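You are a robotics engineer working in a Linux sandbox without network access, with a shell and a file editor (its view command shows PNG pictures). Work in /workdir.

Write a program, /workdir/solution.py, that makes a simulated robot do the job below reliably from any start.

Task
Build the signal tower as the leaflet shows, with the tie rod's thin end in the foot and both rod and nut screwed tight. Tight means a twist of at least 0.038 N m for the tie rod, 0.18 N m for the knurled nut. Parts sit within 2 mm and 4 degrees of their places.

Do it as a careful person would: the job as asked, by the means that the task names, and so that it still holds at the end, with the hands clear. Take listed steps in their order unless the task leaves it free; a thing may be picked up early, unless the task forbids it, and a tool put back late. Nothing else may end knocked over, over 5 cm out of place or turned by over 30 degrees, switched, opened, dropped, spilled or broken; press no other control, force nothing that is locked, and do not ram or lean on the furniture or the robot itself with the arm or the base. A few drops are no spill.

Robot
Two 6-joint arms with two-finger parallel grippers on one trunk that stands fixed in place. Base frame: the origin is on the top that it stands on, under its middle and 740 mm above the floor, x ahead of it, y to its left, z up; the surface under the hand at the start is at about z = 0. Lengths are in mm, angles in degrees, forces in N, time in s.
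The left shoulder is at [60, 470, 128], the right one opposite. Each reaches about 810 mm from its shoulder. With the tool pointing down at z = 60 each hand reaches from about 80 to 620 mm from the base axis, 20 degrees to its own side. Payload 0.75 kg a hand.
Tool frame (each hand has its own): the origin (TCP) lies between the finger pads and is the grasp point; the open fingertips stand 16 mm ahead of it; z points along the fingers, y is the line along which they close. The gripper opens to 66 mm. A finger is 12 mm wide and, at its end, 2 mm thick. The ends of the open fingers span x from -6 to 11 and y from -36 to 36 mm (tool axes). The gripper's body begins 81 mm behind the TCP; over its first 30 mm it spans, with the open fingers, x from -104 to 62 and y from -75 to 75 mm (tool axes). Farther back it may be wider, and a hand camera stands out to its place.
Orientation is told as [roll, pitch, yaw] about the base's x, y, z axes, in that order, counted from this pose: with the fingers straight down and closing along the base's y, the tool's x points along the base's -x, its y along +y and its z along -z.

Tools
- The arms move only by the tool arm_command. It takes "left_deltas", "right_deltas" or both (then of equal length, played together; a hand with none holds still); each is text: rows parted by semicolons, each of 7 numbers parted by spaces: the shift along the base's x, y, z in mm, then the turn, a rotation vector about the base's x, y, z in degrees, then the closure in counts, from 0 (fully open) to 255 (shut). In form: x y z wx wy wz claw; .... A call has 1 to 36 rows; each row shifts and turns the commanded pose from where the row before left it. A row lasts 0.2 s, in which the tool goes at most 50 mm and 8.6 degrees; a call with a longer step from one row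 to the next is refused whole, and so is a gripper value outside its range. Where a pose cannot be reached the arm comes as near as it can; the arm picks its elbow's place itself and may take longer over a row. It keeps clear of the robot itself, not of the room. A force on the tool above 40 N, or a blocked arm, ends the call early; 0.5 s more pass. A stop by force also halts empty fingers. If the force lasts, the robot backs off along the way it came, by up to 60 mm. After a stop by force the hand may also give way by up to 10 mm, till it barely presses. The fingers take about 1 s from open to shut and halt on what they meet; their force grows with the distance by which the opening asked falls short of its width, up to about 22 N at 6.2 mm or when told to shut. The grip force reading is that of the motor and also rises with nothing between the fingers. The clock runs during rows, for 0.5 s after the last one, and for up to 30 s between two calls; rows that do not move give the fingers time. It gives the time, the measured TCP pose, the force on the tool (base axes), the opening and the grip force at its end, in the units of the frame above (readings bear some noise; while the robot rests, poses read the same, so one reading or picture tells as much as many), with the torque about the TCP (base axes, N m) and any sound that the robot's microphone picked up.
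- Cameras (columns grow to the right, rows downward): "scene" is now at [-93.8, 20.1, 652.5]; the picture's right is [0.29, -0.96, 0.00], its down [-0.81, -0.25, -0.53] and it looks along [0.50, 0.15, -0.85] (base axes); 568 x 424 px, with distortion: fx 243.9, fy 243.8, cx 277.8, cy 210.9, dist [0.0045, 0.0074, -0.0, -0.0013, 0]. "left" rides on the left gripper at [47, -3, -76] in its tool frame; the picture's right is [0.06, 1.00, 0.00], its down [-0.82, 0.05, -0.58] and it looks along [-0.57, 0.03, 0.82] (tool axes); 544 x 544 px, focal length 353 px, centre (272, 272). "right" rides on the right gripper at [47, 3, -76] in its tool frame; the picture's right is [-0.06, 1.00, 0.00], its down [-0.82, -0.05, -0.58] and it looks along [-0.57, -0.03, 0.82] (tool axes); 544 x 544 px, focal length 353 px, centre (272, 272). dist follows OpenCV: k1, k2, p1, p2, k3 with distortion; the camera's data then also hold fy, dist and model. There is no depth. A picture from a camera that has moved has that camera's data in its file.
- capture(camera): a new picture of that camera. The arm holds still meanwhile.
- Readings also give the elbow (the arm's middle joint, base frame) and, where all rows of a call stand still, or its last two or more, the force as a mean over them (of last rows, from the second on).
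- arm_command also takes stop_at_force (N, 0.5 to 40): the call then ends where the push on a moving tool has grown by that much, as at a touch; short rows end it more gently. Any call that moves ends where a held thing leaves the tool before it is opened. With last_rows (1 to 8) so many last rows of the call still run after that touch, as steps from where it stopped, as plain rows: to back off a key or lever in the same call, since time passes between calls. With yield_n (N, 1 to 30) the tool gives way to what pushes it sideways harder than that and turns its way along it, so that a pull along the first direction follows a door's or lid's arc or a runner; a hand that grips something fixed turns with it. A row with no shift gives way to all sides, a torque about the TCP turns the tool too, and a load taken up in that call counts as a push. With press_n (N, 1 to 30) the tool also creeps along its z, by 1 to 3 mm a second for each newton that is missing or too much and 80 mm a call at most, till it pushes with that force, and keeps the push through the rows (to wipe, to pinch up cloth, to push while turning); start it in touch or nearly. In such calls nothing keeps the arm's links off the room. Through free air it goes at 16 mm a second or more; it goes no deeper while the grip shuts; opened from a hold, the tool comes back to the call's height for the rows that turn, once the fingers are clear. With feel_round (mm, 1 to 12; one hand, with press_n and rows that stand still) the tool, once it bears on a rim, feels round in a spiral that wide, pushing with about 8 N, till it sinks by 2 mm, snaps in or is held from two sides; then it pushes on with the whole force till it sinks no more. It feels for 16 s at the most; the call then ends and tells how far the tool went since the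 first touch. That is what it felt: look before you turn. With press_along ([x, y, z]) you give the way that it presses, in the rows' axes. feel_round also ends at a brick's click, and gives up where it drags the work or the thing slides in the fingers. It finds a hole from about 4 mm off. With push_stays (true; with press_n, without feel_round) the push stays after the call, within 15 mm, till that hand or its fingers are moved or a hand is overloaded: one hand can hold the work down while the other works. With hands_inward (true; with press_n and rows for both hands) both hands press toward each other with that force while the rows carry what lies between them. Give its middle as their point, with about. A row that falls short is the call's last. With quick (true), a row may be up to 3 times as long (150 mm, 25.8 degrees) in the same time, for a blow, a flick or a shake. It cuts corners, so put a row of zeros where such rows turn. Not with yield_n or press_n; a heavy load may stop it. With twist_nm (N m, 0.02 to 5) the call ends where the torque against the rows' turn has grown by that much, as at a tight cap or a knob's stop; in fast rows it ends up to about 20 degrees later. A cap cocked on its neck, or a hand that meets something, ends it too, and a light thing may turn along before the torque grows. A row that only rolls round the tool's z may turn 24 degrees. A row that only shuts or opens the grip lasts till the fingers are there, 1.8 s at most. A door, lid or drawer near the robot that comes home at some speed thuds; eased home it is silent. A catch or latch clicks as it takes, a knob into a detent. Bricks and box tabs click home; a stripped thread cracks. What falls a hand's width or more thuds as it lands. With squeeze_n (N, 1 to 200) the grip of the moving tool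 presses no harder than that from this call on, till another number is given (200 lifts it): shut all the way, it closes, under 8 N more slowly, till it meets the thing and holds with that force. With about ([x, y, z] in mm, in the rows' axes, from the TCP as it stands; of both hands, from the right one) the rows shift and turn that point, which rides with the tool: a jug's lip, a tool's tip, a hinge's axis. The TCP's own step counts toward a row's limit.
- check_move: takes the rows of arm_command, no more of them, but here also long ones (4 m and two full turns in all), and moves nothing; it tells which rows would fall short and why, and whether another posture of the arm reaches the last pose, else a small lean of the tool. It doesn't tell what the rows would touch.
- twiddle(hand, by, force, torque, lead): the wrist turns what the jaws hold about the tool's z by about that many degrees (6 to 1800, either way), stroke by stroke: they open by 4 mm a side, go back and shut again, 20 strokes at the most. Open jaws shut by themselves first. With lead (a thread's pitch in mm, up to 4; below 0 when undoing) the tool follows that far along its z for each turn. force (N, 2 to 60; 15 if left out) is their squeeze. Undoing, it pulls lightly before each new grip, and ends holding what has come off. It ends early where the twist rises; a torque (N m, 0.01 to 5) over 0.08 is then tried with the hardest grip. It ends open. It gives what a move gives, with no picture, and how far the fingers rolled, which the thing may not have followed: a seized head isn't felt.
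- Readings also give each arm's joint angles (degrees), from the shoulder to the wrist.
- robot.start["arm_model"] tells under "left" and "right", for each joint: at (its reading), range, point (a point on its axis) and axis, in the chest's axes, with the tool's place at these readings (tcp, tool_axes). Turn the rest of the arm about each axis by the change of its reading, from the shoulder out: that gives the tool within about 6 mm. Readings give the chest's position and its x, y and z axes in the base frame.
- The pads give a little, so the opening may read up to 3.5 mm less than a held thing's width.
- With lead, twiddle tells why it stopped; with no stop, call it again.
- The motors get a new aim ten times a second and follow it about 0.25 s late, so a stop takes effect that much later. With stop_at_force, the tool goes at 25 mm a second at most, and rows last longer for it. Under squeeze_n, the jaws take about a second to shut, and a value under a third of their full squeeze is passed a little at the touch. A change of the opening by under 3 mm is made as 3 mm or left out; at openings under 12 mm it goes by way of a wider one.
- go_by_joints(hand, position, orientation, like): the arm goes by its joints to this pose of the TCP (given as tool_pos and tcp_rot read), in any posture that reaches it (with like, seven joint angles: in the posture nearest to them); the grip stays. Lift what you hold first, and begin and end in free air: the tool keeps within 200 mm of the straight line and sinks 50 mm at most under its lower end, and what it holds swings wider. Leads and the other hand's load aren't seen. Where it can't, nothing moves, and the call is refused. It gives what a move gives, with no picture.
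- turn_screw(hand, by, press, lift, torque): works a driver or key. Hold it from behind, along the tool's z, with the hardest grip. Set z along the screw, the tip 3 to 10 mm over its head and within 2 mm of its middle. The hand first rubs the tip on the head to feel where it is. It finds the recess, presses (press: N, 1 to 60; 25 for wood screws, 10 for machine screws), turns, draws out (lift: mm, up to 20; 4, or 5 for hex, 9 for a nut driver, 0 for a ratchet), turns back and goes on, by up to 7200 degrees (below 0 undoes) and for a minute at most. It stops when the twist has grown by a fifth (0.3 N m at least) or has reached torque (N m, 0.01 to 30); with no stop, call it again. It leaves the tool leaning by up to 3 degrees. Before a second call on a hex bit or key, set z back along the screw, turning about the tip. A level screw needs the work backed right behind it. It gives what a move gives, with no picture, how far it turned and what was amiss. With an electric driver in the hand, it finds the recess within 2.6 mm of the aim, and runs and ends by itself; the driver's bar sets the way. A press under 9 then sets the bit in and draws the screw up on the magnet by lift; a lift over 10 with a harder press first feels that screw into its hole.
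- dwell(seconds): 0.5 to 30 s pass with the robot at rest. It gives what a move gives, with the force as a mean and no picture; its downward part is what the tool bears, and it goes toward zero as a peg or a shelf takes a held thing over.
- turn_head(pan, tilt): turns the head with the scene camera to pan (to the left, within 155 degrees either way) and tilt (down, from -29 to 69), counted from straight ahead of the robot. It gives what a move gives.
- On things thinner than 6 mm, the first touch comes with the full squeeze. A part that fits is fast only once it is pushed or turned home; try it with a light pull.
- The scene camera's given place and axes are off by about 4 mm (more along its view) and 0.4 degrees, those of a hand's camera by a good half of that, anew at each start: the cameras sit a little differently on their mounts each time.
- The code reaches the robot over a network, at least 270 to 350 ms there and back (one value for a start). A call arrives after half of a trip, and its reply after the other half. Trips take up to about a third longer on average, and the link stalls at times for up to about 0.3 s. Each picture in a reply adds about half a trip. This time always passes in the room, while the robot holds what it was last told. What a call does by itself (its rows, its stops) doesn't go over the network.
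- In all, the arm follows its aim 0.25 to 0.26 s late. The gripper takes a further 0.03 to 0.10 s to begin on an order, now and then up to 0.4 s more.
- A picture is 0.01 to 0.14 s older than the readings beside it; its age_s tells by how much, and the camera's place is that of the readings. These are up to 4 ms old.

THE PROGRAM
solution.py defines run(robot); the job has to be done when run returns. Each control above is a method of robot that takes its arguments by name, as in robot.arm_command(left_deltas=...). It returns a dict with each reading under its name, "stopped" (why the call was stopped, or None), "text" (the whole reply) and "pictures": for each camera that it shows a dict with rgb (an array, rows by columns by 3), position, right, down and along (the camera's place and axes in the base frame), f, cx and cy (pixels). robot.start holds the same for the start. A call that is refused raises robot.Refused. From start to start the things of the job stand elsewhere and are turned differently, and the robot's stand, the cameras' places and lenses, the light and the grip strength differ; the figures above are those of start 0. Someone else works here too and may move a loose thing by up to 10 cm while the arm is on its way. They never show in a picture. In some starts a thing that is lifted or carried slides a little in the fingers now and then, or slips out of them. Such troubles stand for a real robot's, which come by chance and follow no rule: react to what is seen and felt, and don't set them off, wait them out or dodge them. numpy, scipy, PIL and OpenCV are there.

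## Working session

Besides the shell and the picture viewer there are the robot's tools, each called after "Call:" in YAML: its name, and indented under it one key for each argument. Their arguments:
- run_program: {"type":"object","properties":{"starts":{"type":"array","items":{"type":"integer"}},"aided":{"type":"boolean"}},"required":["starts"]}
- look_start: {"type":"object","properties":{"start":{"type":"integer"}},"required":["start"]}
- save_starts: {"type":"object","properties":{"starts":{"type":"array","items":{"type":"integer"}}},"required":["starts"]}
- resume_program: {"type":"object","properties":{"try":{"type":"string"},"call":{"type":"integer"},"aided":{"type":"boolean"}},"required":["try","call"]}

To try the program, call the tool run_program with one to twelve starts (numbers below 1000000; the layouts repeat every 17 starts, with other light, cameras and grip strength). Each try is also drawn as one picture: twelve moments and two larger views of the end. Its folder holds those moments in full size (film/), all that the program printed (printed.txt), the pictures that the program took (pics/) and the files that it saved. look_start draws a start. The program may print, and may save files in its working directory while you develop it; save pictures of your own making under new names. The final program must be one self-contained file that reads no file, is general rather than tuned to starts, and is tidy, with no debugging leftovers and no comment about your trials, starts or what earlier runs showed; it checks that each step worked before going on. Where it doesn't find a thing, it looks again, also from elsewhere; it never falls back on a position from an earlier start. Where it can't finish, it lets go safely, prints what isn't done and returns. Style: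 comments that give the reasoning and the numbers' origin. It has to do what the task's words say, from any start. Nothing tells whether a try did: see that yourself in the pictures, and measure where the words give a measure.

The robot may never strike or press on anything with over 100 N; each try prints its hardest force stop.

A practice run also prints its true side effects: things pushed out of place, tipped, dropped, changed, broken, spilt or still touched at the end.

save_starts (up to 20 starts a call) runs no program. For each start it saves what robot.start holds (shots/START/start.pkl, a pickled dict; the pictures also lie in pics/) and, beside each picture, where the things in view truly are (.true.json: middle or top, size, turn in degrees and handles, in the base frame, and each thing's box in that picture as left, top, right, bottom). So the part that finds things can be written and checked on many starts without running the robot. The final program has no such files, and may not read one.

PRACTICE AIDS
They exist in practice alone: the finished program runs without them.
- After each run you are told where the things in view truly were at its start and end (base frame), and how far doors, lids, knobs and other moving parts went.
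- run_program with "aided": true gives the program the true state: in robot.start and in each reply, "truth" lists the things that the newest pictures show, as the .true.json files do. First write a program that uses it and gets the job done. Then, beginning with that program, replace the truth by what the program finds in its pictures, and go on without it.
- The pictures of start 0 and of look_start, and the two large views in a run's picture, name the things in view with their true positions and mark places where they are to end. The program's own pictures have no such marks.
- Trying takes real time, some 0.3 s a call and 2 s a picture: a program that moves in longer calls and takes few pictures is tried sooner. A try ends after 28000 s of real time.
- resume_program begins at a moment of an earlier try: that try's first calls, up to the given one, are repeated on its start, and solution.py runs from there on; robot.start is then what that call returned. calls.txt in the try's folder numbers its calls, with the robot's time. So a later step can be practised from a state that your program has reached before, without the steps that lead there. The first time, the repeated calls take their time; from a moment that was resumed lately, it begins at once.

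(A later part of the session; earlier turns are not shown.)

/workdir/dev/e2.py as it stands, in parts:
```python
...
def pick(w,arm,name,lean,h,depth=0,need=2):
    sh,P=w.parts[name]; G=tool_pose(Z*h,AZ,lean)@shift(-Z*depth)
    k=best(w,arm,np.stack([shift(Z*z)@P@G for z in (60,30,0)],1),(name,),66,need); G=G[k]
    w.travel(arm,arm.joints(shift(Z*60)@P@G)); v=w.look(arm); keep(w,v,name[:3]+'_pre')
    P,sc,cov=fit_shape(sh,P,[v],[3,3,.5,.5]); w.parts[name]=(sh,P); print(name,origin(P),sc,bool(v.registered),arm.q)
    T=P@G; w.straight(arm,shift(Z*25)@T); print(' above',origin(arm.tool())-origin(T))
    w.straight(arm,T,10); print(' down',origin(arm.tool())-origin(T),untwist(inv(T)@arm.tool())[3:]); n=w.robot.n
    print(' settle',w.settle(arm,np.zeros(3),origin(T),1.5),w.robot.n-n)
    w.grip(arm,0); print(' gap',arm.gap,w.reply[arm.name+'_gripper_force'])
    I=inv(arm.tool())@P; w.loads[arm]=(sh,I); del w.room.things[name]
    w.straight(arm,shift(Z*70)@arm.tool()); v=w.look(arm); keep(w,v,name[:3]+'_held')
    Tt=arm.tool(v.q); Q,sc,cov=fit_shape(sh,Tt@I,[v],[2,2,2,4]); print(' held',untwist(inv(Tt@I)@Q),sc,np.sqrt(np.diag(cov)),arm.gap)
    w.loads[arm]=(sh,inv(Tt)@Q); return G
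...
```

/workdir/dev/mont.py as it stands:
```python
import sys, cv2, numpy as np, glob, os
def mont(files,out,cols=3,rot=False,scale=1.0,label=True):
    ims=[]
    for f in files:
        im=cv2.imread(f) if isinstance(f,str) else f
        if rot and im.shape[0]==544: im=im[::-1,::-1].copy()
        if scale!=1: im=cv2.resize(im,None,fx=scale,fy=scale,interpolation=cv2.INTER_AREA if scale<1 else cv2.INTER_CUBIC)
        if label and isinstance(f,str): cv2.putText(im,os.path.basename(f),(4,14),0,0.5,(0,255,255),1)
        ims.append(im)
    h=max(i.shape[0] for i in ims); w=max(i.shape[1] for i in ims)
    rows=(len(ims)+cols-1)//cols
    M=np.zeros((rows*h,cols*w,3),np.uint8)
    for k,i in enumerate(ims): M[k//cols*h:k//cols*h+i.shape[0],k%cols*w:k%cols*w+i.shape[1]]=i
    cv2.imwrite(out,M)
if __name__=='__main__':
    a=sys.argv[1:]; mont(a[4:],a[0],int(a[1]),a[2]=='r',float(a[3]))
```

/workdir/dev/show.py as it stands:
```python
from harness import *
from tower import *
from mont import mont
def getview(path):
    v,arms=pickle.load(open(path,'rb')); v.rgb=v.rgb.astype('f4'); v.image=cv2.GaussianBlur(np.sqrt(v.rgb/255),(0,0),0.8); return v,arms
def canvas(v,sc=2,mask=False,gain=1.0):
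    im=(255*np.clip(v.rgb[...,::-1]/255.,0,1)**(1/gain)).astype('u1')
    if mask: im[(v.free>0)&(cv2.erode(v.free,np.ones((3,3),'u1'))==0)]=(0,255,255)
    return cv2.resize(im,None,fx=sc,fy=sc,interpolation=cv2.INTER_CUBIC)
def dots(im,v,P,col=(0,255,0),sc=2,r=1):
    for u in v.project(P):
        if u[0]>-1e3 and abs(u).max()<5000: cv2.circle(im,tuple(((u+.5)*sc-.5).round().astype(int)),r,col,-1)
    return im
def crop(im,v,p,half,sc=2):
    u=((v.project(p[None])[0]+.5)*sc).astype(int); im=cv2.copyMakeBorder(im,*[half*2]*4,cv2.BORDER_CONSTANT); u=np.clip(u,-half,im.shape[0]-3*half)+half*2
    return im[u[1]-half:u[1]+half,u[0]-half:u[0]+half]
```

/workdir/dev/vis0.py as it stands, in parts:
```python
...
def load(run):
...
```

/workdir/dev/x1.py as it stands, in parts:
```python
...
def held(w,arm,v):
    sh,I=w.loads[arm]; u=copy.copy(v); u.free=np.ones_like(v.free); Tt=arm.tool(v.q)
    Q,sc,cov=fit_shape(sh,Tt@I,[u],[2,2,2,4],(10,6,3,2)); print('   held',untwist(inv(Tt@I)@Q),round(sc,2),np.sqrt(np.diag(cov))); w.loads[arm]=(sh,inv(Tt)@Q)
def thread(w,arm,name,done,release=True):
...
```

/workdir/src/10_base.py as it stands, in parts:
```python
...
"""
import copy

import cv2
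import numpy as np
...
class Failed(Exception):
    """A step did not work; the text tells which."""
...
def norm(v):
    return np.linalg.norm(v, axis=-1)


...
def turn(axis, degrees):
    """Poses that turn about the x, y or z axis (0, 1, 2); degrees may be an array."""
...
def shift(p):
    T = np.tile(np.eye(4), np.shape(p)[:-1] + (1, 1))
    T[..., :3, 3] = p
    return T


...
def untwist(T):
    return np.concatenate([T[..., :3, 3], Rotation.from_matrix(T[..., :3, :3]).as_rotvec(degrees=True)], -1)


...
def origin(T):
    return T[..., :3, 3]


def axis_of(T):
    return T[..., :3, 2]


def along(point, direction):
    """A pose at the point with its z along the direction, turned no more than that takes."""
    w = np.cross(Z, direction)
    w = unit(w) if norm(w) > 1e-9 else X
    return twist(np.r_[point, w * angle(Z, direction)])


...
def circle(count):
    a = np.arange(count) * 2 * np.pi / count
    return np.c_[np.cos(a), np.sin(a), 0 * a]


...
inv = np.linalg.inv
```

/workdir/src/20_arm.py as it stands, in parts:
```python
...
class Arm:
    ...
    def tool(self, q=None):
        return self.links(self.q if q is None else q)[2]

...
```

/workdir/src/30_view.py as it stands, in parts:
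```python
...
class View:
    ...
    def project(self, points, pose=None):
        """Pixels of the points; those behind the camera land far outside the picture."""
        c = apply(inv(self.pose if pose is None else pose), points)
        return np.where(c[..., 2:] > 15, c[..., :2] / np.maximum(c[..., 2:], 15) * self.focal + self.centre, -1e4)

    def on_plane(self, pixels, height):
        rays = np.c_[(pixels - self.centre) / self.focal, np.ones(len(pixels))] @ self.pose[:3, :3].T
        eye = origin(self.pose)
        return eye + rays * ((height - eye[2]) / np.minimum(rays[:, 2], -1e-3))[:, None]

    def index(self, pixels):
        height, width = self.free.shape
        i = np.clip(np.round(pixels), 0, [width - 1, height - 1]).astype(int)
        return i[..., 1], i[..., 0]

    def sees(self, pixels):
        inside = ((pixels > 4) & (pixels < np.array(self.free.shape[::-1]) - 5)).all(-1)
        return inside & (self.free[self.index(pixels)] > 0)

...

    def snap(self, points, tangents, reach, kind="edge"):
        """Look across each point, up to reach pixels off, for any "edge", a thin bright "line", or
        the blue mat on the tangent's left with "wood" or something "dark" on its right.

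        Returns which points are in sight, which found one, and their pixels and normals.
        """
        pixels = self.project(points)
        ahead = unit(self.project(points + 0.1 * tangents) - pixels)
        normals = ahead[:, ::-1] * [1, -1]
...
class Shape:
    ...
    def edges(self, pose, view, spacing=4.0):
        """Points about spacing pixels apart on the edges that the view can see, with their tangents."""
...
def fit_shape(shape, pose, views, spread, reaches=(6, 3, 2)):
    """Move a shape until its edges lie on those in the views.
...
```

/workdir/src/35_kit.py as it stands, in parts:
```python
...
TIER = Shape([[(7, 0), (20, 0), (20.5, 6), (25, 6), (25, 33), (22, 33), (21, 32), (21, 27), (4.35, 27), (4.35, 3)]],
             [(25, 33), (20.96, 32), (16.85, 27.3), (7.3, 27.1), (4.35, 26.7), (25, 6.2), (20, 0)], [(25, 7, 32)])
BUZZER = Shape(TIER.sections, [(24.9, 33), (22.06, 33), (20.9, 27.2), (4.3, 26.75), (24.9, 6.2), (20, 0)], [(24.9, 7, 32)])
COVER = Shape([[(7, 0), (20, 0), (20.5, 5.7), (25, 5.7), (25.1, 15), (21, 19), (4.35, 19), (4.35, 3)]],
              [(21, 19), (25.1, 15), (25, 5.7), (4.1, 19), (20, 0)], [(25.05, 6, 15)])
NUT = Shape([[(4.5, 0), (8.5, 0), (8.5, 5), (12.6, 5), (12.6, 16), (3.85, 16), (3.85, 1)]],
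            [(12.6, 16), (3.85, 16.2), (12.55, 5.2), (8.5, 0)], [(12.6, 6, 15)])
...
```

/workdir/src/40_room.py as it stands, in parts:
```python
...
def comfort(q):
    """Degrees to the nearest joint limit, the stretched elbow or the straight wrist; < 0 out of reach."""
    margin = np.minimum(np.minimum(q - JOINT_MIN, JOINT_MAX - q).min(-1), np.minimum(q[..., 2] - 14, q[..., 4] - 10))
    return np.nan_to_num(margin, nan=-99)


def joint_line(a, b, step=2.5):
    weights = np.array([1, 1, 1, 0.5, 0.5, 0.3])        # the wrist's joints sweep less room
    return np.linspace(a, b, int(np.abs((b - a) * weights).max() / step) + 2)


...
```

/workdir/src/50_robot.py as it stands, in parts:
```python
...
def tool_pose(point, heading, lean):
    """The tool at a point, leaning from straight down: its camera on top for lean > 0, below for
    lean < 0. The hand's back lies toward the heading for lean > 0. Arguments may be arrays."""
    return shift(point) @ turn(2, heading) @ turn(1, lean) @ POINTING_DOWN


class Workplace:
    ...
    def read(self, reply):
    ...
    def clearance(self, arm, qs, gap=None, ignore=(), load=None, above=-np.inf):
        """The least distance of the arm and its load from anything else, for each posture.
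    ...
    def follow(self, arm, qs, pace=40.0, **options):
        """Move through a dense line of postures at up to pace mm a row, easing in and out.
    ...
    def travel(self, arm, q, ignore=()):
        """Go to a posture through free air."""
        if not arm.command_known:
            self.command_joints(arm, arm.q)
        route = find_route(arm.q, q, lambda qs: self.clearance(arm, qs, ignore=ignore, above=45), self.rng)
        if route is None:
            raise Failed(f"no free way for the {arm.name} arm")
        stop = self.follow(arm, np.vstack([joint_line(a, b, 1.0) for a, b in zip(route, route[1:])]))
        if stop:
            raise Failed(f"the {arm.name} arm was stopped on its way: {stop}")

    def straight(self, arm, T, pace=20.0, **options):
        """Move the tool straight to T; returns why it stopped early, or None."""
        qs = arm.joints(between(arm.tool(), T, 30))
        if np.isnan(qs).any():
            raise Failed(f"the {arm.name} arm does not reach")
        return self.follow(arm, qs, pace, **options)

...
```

View /tmp/m.png

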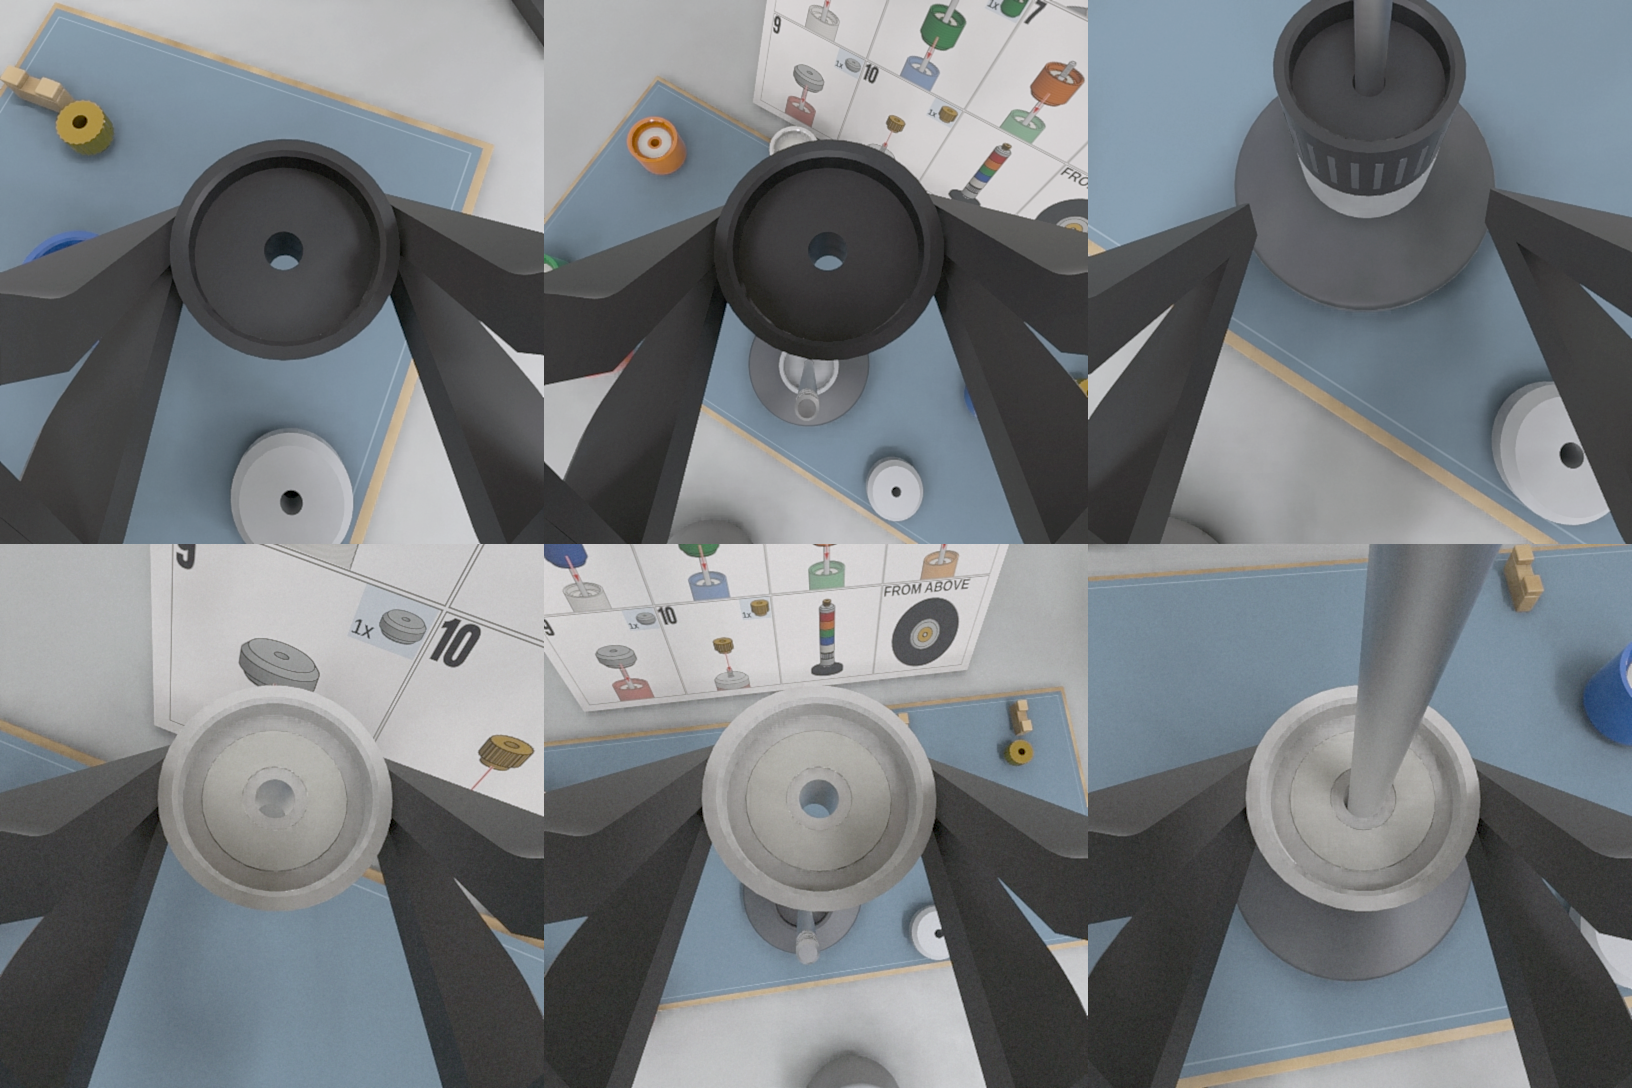

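```bash
cd /workdir; python - <<'EOF'
s=open('src/40_room.py').read()
s=s[:s.index('def joint_line')]+'''JOINT_SWEEP = np.array([1, 1, 1, 0.5, 0.5, 0.3])        # the wrist's joints sweep less room than the others


def joint_line(a, b, step=2.0):
    return np.linspace(a, b, int(np.abs((b - a) * JOINT_SWEEP).max() / step) + 2)


def find_route(start, goal, clearance, rng):
    """Joint postures from start to goal between which straight moves stay clear, or None.

    Two random trees grow from the ends until they meet.
    """
    ends = np.array([start, goal])
    room_at_ends = clearance(ends)

    def farthest(a, b):
        """The last posture on the way from a to b that keeps 22 mm off everything, or less
        near an end that is itself closer to something."""
        qs = joint_line(a, b)
        need = np.minimum(22, (room_at_ends - 1.5 + norm((qs[:, None] - ends) * JOINT_SWEEP)).min(1))
        blocked = np.flatnonzero(clearance(qs) < need)
        return qs[max(blocked[0] - 2, 0)] if len(blocked) else b

    def grow(tree, aim):
        path = min(tree, key=lambda path: norm((path[-1] - aim) * JOINT_SWEEP))
        tree.append(path + [farthest(path[-1], aim)])
        return tree[-1]

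    trees = [[start]], [[goal]]
    for k in range(500):
        aim = start + (goal - start) * rng.random() + rng.normal(size=6) * rng.uniform(5, 35) if k else start
        if k and comfort(aim) < 3:
            continue
        one = grow(trees[k % 2], aim)
        two = grow(trees[1 - k % 2], one[-1])
        if two[-1] is one[-1]:
            path = two + one[::-1] if k % 2 else one + two[::-1]
            route = [start]
            while len(path) > 1:
                path = path[next((j for j in range(len(path) - 1, 1, -1) if farthest(path[0], path[j]) is path[j]), 1):]
                route.append(path[0])
            return route
    return None
'''
open('src/40_room.py','w').write(s)
s=open('src/50_robot.py').read()
old=s[s.index('        stop = self.follow(arm, np.vstack'):s.index('    def straight')]
new='''        for corner in route[1:]:
            stop = self.follow(arm, joint_line(arm.q, corner, 1.0))
            if stop:
                raise Failed(f"the {arm.name} arm was stopped on its way: {stop}")

'''
s=s.replace(old,new); open('src/50_robot.py','w').write(s)
s=open('src/35_kit.py').read()
s=s.replace("[(24.9, 33), (22.06, 33), (20.9, 27.2), (4.3, 26.75), (24.9, 6.2), (20, 0)]","[(24.9, 33), (20.9, 32.1), (20.9, 27.2), (4.3, 26.75), (24.9, 6.2), (20, 0)]")
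open('src/35_kit.py','w').write(s)
s=open('src/30_view.py').read()
s=s.replace('''    def snap(self, points''','''    @functools.cached_property
    def edge_maps(self):
        """For each of eight directions, how clear an edge across it lies at or next to each pixel (0 to 1)."""
        gx, gy = (cv2.Sobel(self.image, -1, *order, scale=1 / 8) for order in ((1, 0), (0, 1)))
        xx, xy, yy = (cv2.GaussianBlur((a * b).sum(2), (0, 0), 0.6) for a, b in ((gx, gx), (gx, gy), (gy, gy)))
        maps = []
        for c, s, _ in circle(16)[:8].tolist():
            across = c * c * xx + 2 * c * s * xy + s * s * yy
            ahead, behind = (cv2.warpAffine(across, np.array([[1, 0, k * c], [0, 1, k * s]]), across.shape[::-1]) for k in (-1, 1))
            # Only the ridge counts, and only within 27 degrees of the direction.
            ridge = np.sqrt(np.maximum(across - 4 * (xx + yy - across), 0)) * (across >= np.maximum(ahead, behind))
            clear = np.clip((ridge - 0.006) / 0.014, 0, 1)
            maps.append(cv2.GaussianBlur(cv2.dilate(clear, np.ones((3, 3))), (0, 0), 0.7))
        return np.array(maps)

    def slide(self, points, tangents, reach):
        """The shift, up to reach pixels, at which most of the points lie on edges of their direction,
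        and that share of them."""
        pixels = self.project(points)
        ahead = self.project(points + 0.1 * tangents) - pixels
        directions = np.round(np.arctan2(-ahead[:, 0], ahead[:, 1]) * 8 / np.pi).astype(int) % 8
        seen = self.sees(pixels)
        votes = np.zeros((2 * reach + 1, 2 * reach + 1), np.float32)
        for k, (u, v) in zip(directions[seen].tolist(), (np.round(pixels[seen]).astype(int) - reach).tolist()):
            window = self.edge_maps[k, max(v, 0):v + 2 * reach + 1, max(u, 0):u + 2 * reach + 1]
            votes[max(-v, 0):, max(-u, 0):][:window.shape[0], :window.shape[1]] += window
        return np.array(np.unravel_index(votes.argmax(), votes.shape))[::-1] - reach, votes.max() / (seen.sum() + 10)

    def snap(self, points''')
s+='''

def locate(shape, poses, view, reach, spread, tries=3):
    """Try a shape in each of the poses, slid level by up to reach mm, and fit the most promising.

    Returns what fit_shape does, for the best of them.
    """
    trials = []
    for pose in poses:
        middle = shape.middle(pose)
        scale = view.focal[0] / norm(middle - origin(view.pose))
        offset, share = view.slide(*shape.edges(pose, view, 5), int(reach * scale) + 1)
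        trials.append((share, shift(view.on_plane(view.project(middle[None]) + offset, middle[2])[0] - middle) @ pose))
    trials.sort(key=lambda trial: -trial[0])
    return max((fit_shape(shape, pose, [view], spread, (3, 2, 2)) for _, pose in trials[:tries]), key=lambda fit: fit[1])
'''
open('src/30_view.py','w').write(s)
s=open('src/10_base.py').read()
s=s.replace("import copy\n","import copy\nimport functools\n"); open('src/10_base.py','w').write(s)
EOF
dev/build.sh; cd dev; cat > h1.py <<'EOF'
from show import *
ims=[]
for f,sh,ai,lean,h,d in [('020_start0/view_buz_held',BUZZER,1,47,22,0),('020_start0/view_buzzer_over',BUZZER,1,47,22,0),('020_start0/view_whi_held',TIER,0,47,22,0),('020_start0/view_white_over',TIER,0,47,22,0),('009_start0/view_blu_held',TIER,1,47,22,0),('009_start0/view_buz_held',BUZZER,1,47,22,0),('009_start0/view_tow_held',COVER,1,30,11,10),('009_start0/view_knu_held',NUT,1,0,11,10)]:
    v,arms=getview(f'../runs/{f}.pkl'); a=arms[ai]; v.free[:]=1; Tt=a.tool(v.q); I=inv(tool_pose(Z*h,0,lean)@shift(-Z*d))
    t=time.time(); Q,sc,cov=locate(sh,Tt@shift(Z*d)@turn(1,np.arange(-15,16,5.))@shift(-Z*d)@I,v,5,[2,2,2,3]); e=untwist(inv(Tt@I)@along(origin(Q),axis_of(Q))@turn(2,0)); 
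    Lq=inv(Tt@I)@Q; print(f,origin(Lq),axis_of(Lq)*57.3,round(sc,2),np.sqrt(np.diag(cov)),round(time.time()-t,2))
    ims.append(crop(dots(canvas(v,1.5,False,1.8),v,sh.edges(Q,v,8)[0],sc=1.5),v,sh.middle(Q),200,1.5))
mont(ims,'/tmp/m.png',4)
EOF
python h1.py
```

```text
020_start0/view_buz_held [1.3  0.83 1.4 ] [-0.61 -0.46 57.29] 0.82 [0.06 0.05 0.09 0.36 0.35] 0.11
020_start0/view_buzzer_over [1.43 0.74 1.33] [-0.88 -0.23 57.29] 0.81 [0.06 0.05 0.09 0.36 0.33] 0.1
020_start0/view_whi_held [-0.72 -0.18  0.5 ] [ 1.16 -1.24 57.27] 0.61 [0.11 0.08 0.12 0.54 0.52] 0.09
020_start0/view_white_over [-0.2  -0.28  0.93] [ 0.36 -0.68 57.29] 0.72 [0.1  0.07 0.12 0.46 0.47] 0.1
009_start0/view_blu_held [ 1.26  0.8  -0.56] [ 0.18  0.01 57.3 ] 0.89 [0.08 0.07 0.1  0.43 0.42] 0.1
009_start0/view_buz_held [1.53 0.83 0.05] [ 0.03 -0.49 57.3 ] 0.85 [0.06 0.05 0.09 0.37 0.34] 0.09
009_start0/view_tow_held [ 0.82  0.21 -0.8 ] [ 0.33 -0.45 57.3 ] 0.86 [0.04 0.04 0.09 0.52 0.49] 0.08
009_start0/view_knu_held [-0.81  0.17  0.04] [ 0.7  -0.78 57.29] 0.68 [0.16 0.07 0.27 0.6  0.53] 0.07
```

View /tmp/m.png

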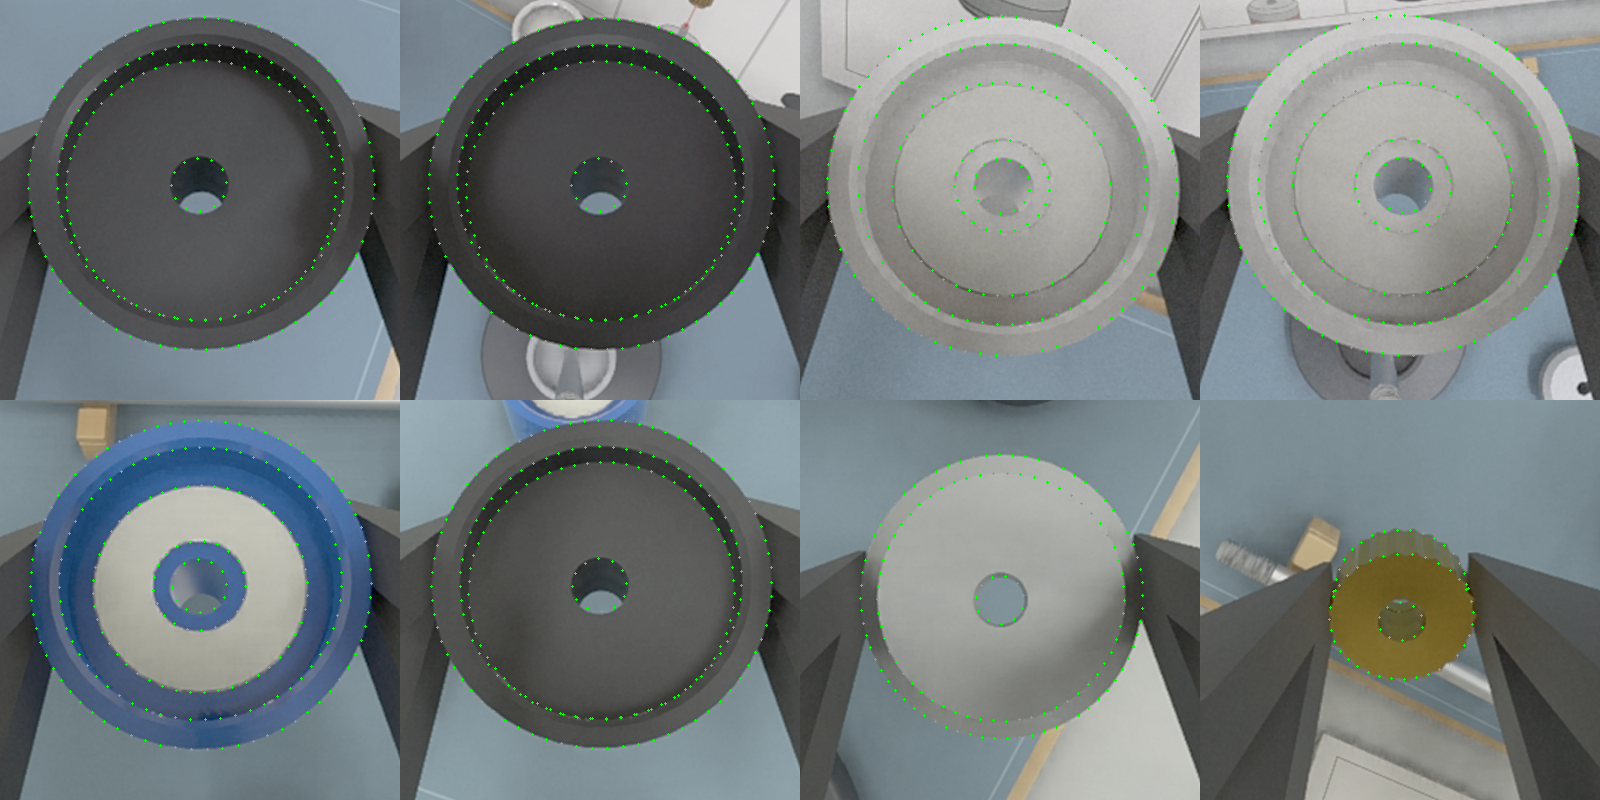

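```bash
cd /workdir; python - <<'EOF'
s=open('dev/x1.py').read()
s=s.replace("Q,sc,cov=fit_shape(sh,Tt@I,[u],[2,2,2,4],(10,6,3,2));","Q,sc,cov=locate(sh,Tt@turn(1,np.arange(-10,11,5.))@I,u,5,[2,2,2,2]);")
open('dev/x1.py','w').write(s)
s=open('dev/e2.py').read()
s=s.replace("Q,sc,cov=fit_shape(sh,Tt@I,[v],[2,2,2,4]);","v.free[:]=1; Q,sc,cov=locate(sh,Tt@turn(1,np.arange(-10,11,5.))@I,v,5,[2,2,2,2]);")
s=s.replace("print(' above',origin(arm.tool())-origin(T))","pass").replace("print(' down',origin(arm.tool())-origin(T),untwist(inv(T)@arm.tool())[3:]); ","")
open('dev/e2.py','w').write(s)
EOF
```

```text
(no output)
```

Call:
resume_program:
  try: "runs/019_start0"
  call: 181

```text
start 0: the program crashed; ended at 485 s after 46 calls; force stops 0; side effects: none; picture: runs/021_start0/film.png
truly, at the start (base frame, mm): buzzer middle [192.0, -181.0, 26.0], turned 104.0 degrees; white lamp tier middle [387.0, 143.0, 26.0], turned 0.0 degrees; blue lamp tier middle [276.0, -146.0, 26.0], turned -109.0 degrees; green lamp tier middle [147.0, 282.0, 26.0], turned 152.0 degrees; orange lamp tier middle [321.0, 271.0, 26.0], turned -134.0 degrees; red lamp tier middle [124.0, 196.0, 26.0], turned 111.0 degrees; tower cover middle [158.0, -103.0, 19.0], turned -56.0 degrees; tie rod middle [366.0, -158.0, 25.0], turned 0.0 degrees; knurled nut middle [326.0, -223.0, 17.0], turned 97.0 degrees; signal tower leaflet middle [527.0, 17.0, 133.0], turned -90.0 degrees; tower kit board middle [260.0, 20.0, 13.0], turned -90.0 degrees; tower foot middle [215.0, 20.0, 36.0], turned -90.0 degrees
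truly, at the end (base frame, mm): buzzer middle [214.0, 21.0, 76.0], turned -160.0 degrees; white lamp tier middle [387.0, 143.0, 26.0], turned 0.0 degrees; blue lamp tier middle [276.0, -146.0, 26.0], turned -109.0 degrees; green lamp tier middle [147.0, 282.0, 26.0], turned 152.0 degrees; orange lamp tier middle [321.0, 271.0, 26.0], turned -134.0 degrees; red lamp tier middle [124.0, 196.0, 26.0], turned 111.0 degrees; tower cover middle [158.0, -103.0, 19.0], turned -56.0 degrees; tie rod middle [214.0, 21.0, 150.0], turned 83.0 degrees; knurled nut middle [326.0, -223.0, 17.0], turned 97.0 degrees
5062057 [  86.94   13.1    74.64  -45.33   68.21 -116.89]
   held [-0.24  0.31 -0.13  0.82  0.64  0.  ] 0.84 [0.06 0.07 0.09 0.35 0.37]
   tower [209.55  21.38   9.11] top [210.88  20.77 251.7 ] [ 0.32 -0.14 57.3 ] 0.67 [0.19 0.13 0.75 0.06 0.06] True
   above [ 1.21 -0.05  3.29  0.12 -0.19]
   settled [ 0.71 -0.48  3.37  0.06 -0.22] 1
   in [-1.09  0.43  1.12  0.06 -0.33] [0.6, 1.8, 1.9] None
   low [-0.19  1.42 -1.02  0.19 -0.29] [-2.6, -1.3, 2.7] None
   seat [-0.24  1.32  3.02  0.19 -0.44] [-6.6, -6.8, 10.3] None
   held [-0.02  0.13  0.13  0.5   0.06  0.  ] 0.73 [0.06 0.07 0.09 0.41 0.39]
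   open [ 2.57  0.91 -2.3   0.15  0.04]
   after [210.61  21.38   8.77] [-0.13 -0.15 57.3 ] 0.43 454.5
white lamp tier [383.22 143.27   9.  ] 0.0 False [   8.15  -77.94  150.36  125.36   91.92 -116.06]
Traceback (most recent call last):
  File "/workdir/dev/x1.py", line 45, in run
    pick(w,arm,LONG[name],*{'cover':(40,12,10),'nut':(40,12.5,10)}.get(name,(47,22,0)))
    ~~~~^^^^^^^^^^^^^^^^^^^^^^^^^^^^^^^^^^^^^^^^^^^^^^^^^^^^^^^^^^^^^^^^^^^^^^^^^^^^^^^
  File "/workdir/dev/e2.py", line 15, in pick
    print(' settle',w.settle(arm,np.zeros(3),origin(T),1.5),w.robot.n-n)
                    ~~~~~~~~^^^^^^^^^^^^^^^^^^^^^^^^^^^^^^^
  File "/workdir/dev/tower.py", line 883, in settle
    self.follow(arm, np.array([arm.q, arm.q + min(options, key=lambda o: o[0])[1]]), 10)
    ~~~~~~~~~~~^^^^^^^^^^^^^^^^^^^^^^^^^^^^^^^^^^^^^^^^^^^^^^^^^^^^^^^^^^^^^^^^^^^^^^^^^
  File "/workdir/dev/tower.py", line 840, in follow
    return self.send(arm, [*lead_in[1:], *poses[1:]], **options)
           ~~~~~~~~~^^^^^^^^^^^^^^^^^^^^^^^^^^^^^^^^^^^^^^^^^^^^
  File "/workdir/dev/tower.py", line 807, in send
    reply = self.read(self.robot.arm_command(**{arm.name + "_deltas": ";".join(rows)}, **options))
                      ~~~~~~~~~~~~~~~~~~~~~~^^^^^^^^^^^^^^^^^^^^^^^^^^^^^^^^^^^^^^^^^^^^^^^^^^^^^
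  File "/workdir/dev/harness.py", line 15, in f
    r=getattr(s._r,name)(**kw); s.n+=1; s.log.append((name,kw,s._slim(r))); return r
Refused: row 18 steps farther than a row can; nothing moved
```

```bash
cd /workdir; grep -v "held\|gap\|settle \[" $(ls -d runs/* | tail -1)/printed.txt | cut -c1-150 | sed -n 19,66p
```

```text
    ~~~~^^^^^^^^^^^^^^^^^^^^^^^^^^^^^^^^^^^^^^^^^^^^^^^^^^^^^^^^^^^^^^^^^^^^^^^^^^^^^^^
  File "/workdir/dev/e2.py", line 15, in pick
    print(' settle',w.settle(arm,np.zeros(3),origin(T),1.5),w.robot.n-n)
                    ~~~~~~~~^^^^^^^^^^^^^^^^^^^^^^^^^^^^^^^
  File "/workdir/dev/tower.py", line 883, in settle
    self.follow(arm, np.array([arm.q, arm.q + min(options, key=lambda o: o[0])[1]]), 10)
    ~~~~~~~~~~~^^^^^^^^^^^^^^^^^^^^^^^^^^^^^^^^^^^^^^^^^^^^^^^^^^^^^^^^^^^^^^^^^^^^^^^^^
  File "/workdir/dev/tower.py", line 840, in follow
    return self.send(arm, [*lead_in[1:], *poses[1:]], **options)
           ~~~~~~~~~^^^^^^^^^^^^^^^^^^^^^^^^^^^^^^^^^^^^^^^^^^^^
  File "/workdir/dev/tower.py", line 807, in send
    reply = self.read(self.robot.arm_command(**{arm.name + "_deltas": ";".join(rows)}, **options))
                      ~~~~~~~~~~~~~~~~~~~~~~^^^^^^^^^^^^^^^^^^^^^^^^^^^^^^^^^^^^^^^^^^^^^^^^^^^^^
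  File "/workdir/dev/harness.py", line 15, in f
    r=getattr(s._r,name)(**kw); s.n+=1; s.log.append((name,kw,s._slim(r))); return r
           ~~~~~~~~~~~~^^
Refused: row 18 steps farther than a row can; nothing moved
```

```bash
cd /workdir; head -6 runs/021_start0/printed.txt | cut -c1-200; cd dev; cat > j2.py <<'EOF'
from show import *
log=pickle.load(open(sys.argv[1]+'/log.pkl','rb')); a,b=int(sys.argv[2]),int(sys.argv[3])
for i,(n,kw,r) in list(enumerate(log))[a:b]:
    if n=='capture': print(i,'capture',kw['camera']); continue
    side='left' if 'left_deltas' in kw or kw.get('hand')=='left' else 'right'
    print(i,n,side,len(kw.get(side+'_deltas','').split(';')),r['time_s'],r[side+'_tool_pos'],r[side+'_joint angles'],r[side+'_wrist_force'],r[side+'_finger_gap'],r['stopped'] or '')
EOF
python j2.py ../runs/021_start0 24 47
```

```text
buzzer [ 188.06 -180.7     9.24] 0.8787878787878788 True [ 82.11  23.54  97.34 -29.96 100.55 -29.14]
 settle [-0.02  0.92  0.68] 1
 gap 47.1 22.0
 held [-1.63  1.49 -0.74  0.19 -0.23  0.  ] 0.7138461538461538 [0.06 0.07 0.09 0.4  0.41] 47.1
buzzer az 210.0 comfort 34.528725884679005 clear 9.80336535062057 [  86.94   13.1    74.64  -45.33   68.21 -116.89]
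   held [-0.24  0.31 -0.13  0.82  0.64  0.  ] 0.84 [0.06 0.07 0.09 0.35 0.37]
24 arm_command right 19 449.2 [212.4, 33.9, 92.9] [87.4, 23.0, 0.0, 99.9, -65.6, 45.3, -82.5] [-2.6, -1.3, 2.7] 47.1 
25 arm_command right 4 450.9 [212.1, 33.9, 88.9] [87.4, 23.3, 0.0, 100.3, -66.6, 44.9, -81.5] [-6.6, -6.8, 10.3] 47.1 
26 capture right
27 arm_command right 1 452.8 [215.0, 33.5, 83.3] [86.8, 23.7, 0.0, 100.6, -66.7, 43.8, -81.5] [0.4, 0.7, 1.1] 66.1 
28 arm_command right 4 454.5 [173.1, 9.8, 88.0] [92.7, 19.5, 0.0, 106.9, -67.6, 47.2, -75.8] [0.0, 5.1, -2.0] 66.1 
29 capture right
30 arm_command right 9 458.0 [44.3, -204.4, 193.7] [110.2, -15.5, 0.0, 116.2, -22.7, 85.1, -61.2] [-0.3, 3.9, 0.7] 66.1 
31 arm_command right 17 462.2 [352.1, -443.2, 235.2] [5.6, -25.4, 0.0, 115.7, -0.6, 69.8, -75.2] [-0.9, 0.6, -2.1] 66.1 
32 arm_command left 1 463.7 [-54.7, 992.9, 503.1] [99.4, -65.4, 0.0, 13.5, 89.8, 85.1, 106.8] [-0.2, 0.9, -1.4] 66.1 
33 arm_command left 36 465.0 [-55.2, 991.2, 505.2] [99.4, -65.3, 0.0, 13.7, 89.8, 85.1, 106.7] [0.6, 1.3, -0.2] 66.1 
34 arm_command left 17 469.1 [3.7, 627.0, 449.7] [169.2, -81.0, 0.0, 149.9, 118.3, 69.6, -29.2] [1.3, 0.7, 1.3] 66.1 
35 arm_command left 36 470.2 [1.4, 626.6, 448.5] [171.9, -80.7, 0.0, 150.0, 117.6, 67.3, -30.3] [1.2, 0.6, -0.1] 66.1 
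36 arm_command left 19 471.2 [1.1, 626.0, 447.6] [174.0, -80.7, 0.0, 150.3, 117.8, 65.8, -32.2] [-0.6, -0.3, 1.5] 66.1 
37 capture left
38 arm_command left 36 472.8 [0.7, 625.5, 447.6] [174.7, -80.7, 0.0, 150.4, 117.7, 65.1, -32.4] [-0.4, 0.5, 0.6] 66.1 
39 arm_command left 36 473.9 [1.8, 625.7, 447.4] [174.6, -80.9, 0.0, 150.4, 117.6, 65.1, -32.3] [-0.6, -0.2, 2.0] 66.1 
40 arm_command left 36 477.8 [3.1, 622.3, 441.6] [146.6, -52.8, 0.0, 126.5, 102.2, 125.7, -123.9] [-0.1, 1.6, -2.2] 66.1 
41 arm_command left 9 478.9 [3.1, 622.4, 441.4] [146.7, -52.8, 0.0, 126.3, 102.0, 125.7, -124.0] [1.1, 1.5, -3.0] 66.1 
42 arm_command left 36 480.1 [-32.2, 661.6, 471.2] [175.3, -49.2, 0.0, 115.4, 86.1, 94.9, -109.8] [1.0, -0.1, -2.7] 66.1 
43 arm_command left 36 481.4 [-33.7, 659.4, 470.9] [175.3, -46.8, 0.0, 112.0, 83.7, 98.2, -99.0] [1.1, 0.2, -2.9] 66.1 
44 arm_command left 36 482.7 [-33.0, 657.0, 471.5] [175.2, -44.7, 0.0, 109.5, 82.7, 101.6, -91.5] [0.3, 0.5, -2.6] 66.1 
45 arm_command left 34 485.0 [1.4, 621.9, 441.8] [152.6, -48.9, 0.0, 118.9, 93.4, 125.7, -107.6] [-1.8, -0.5, 2.8] 66.1 
```

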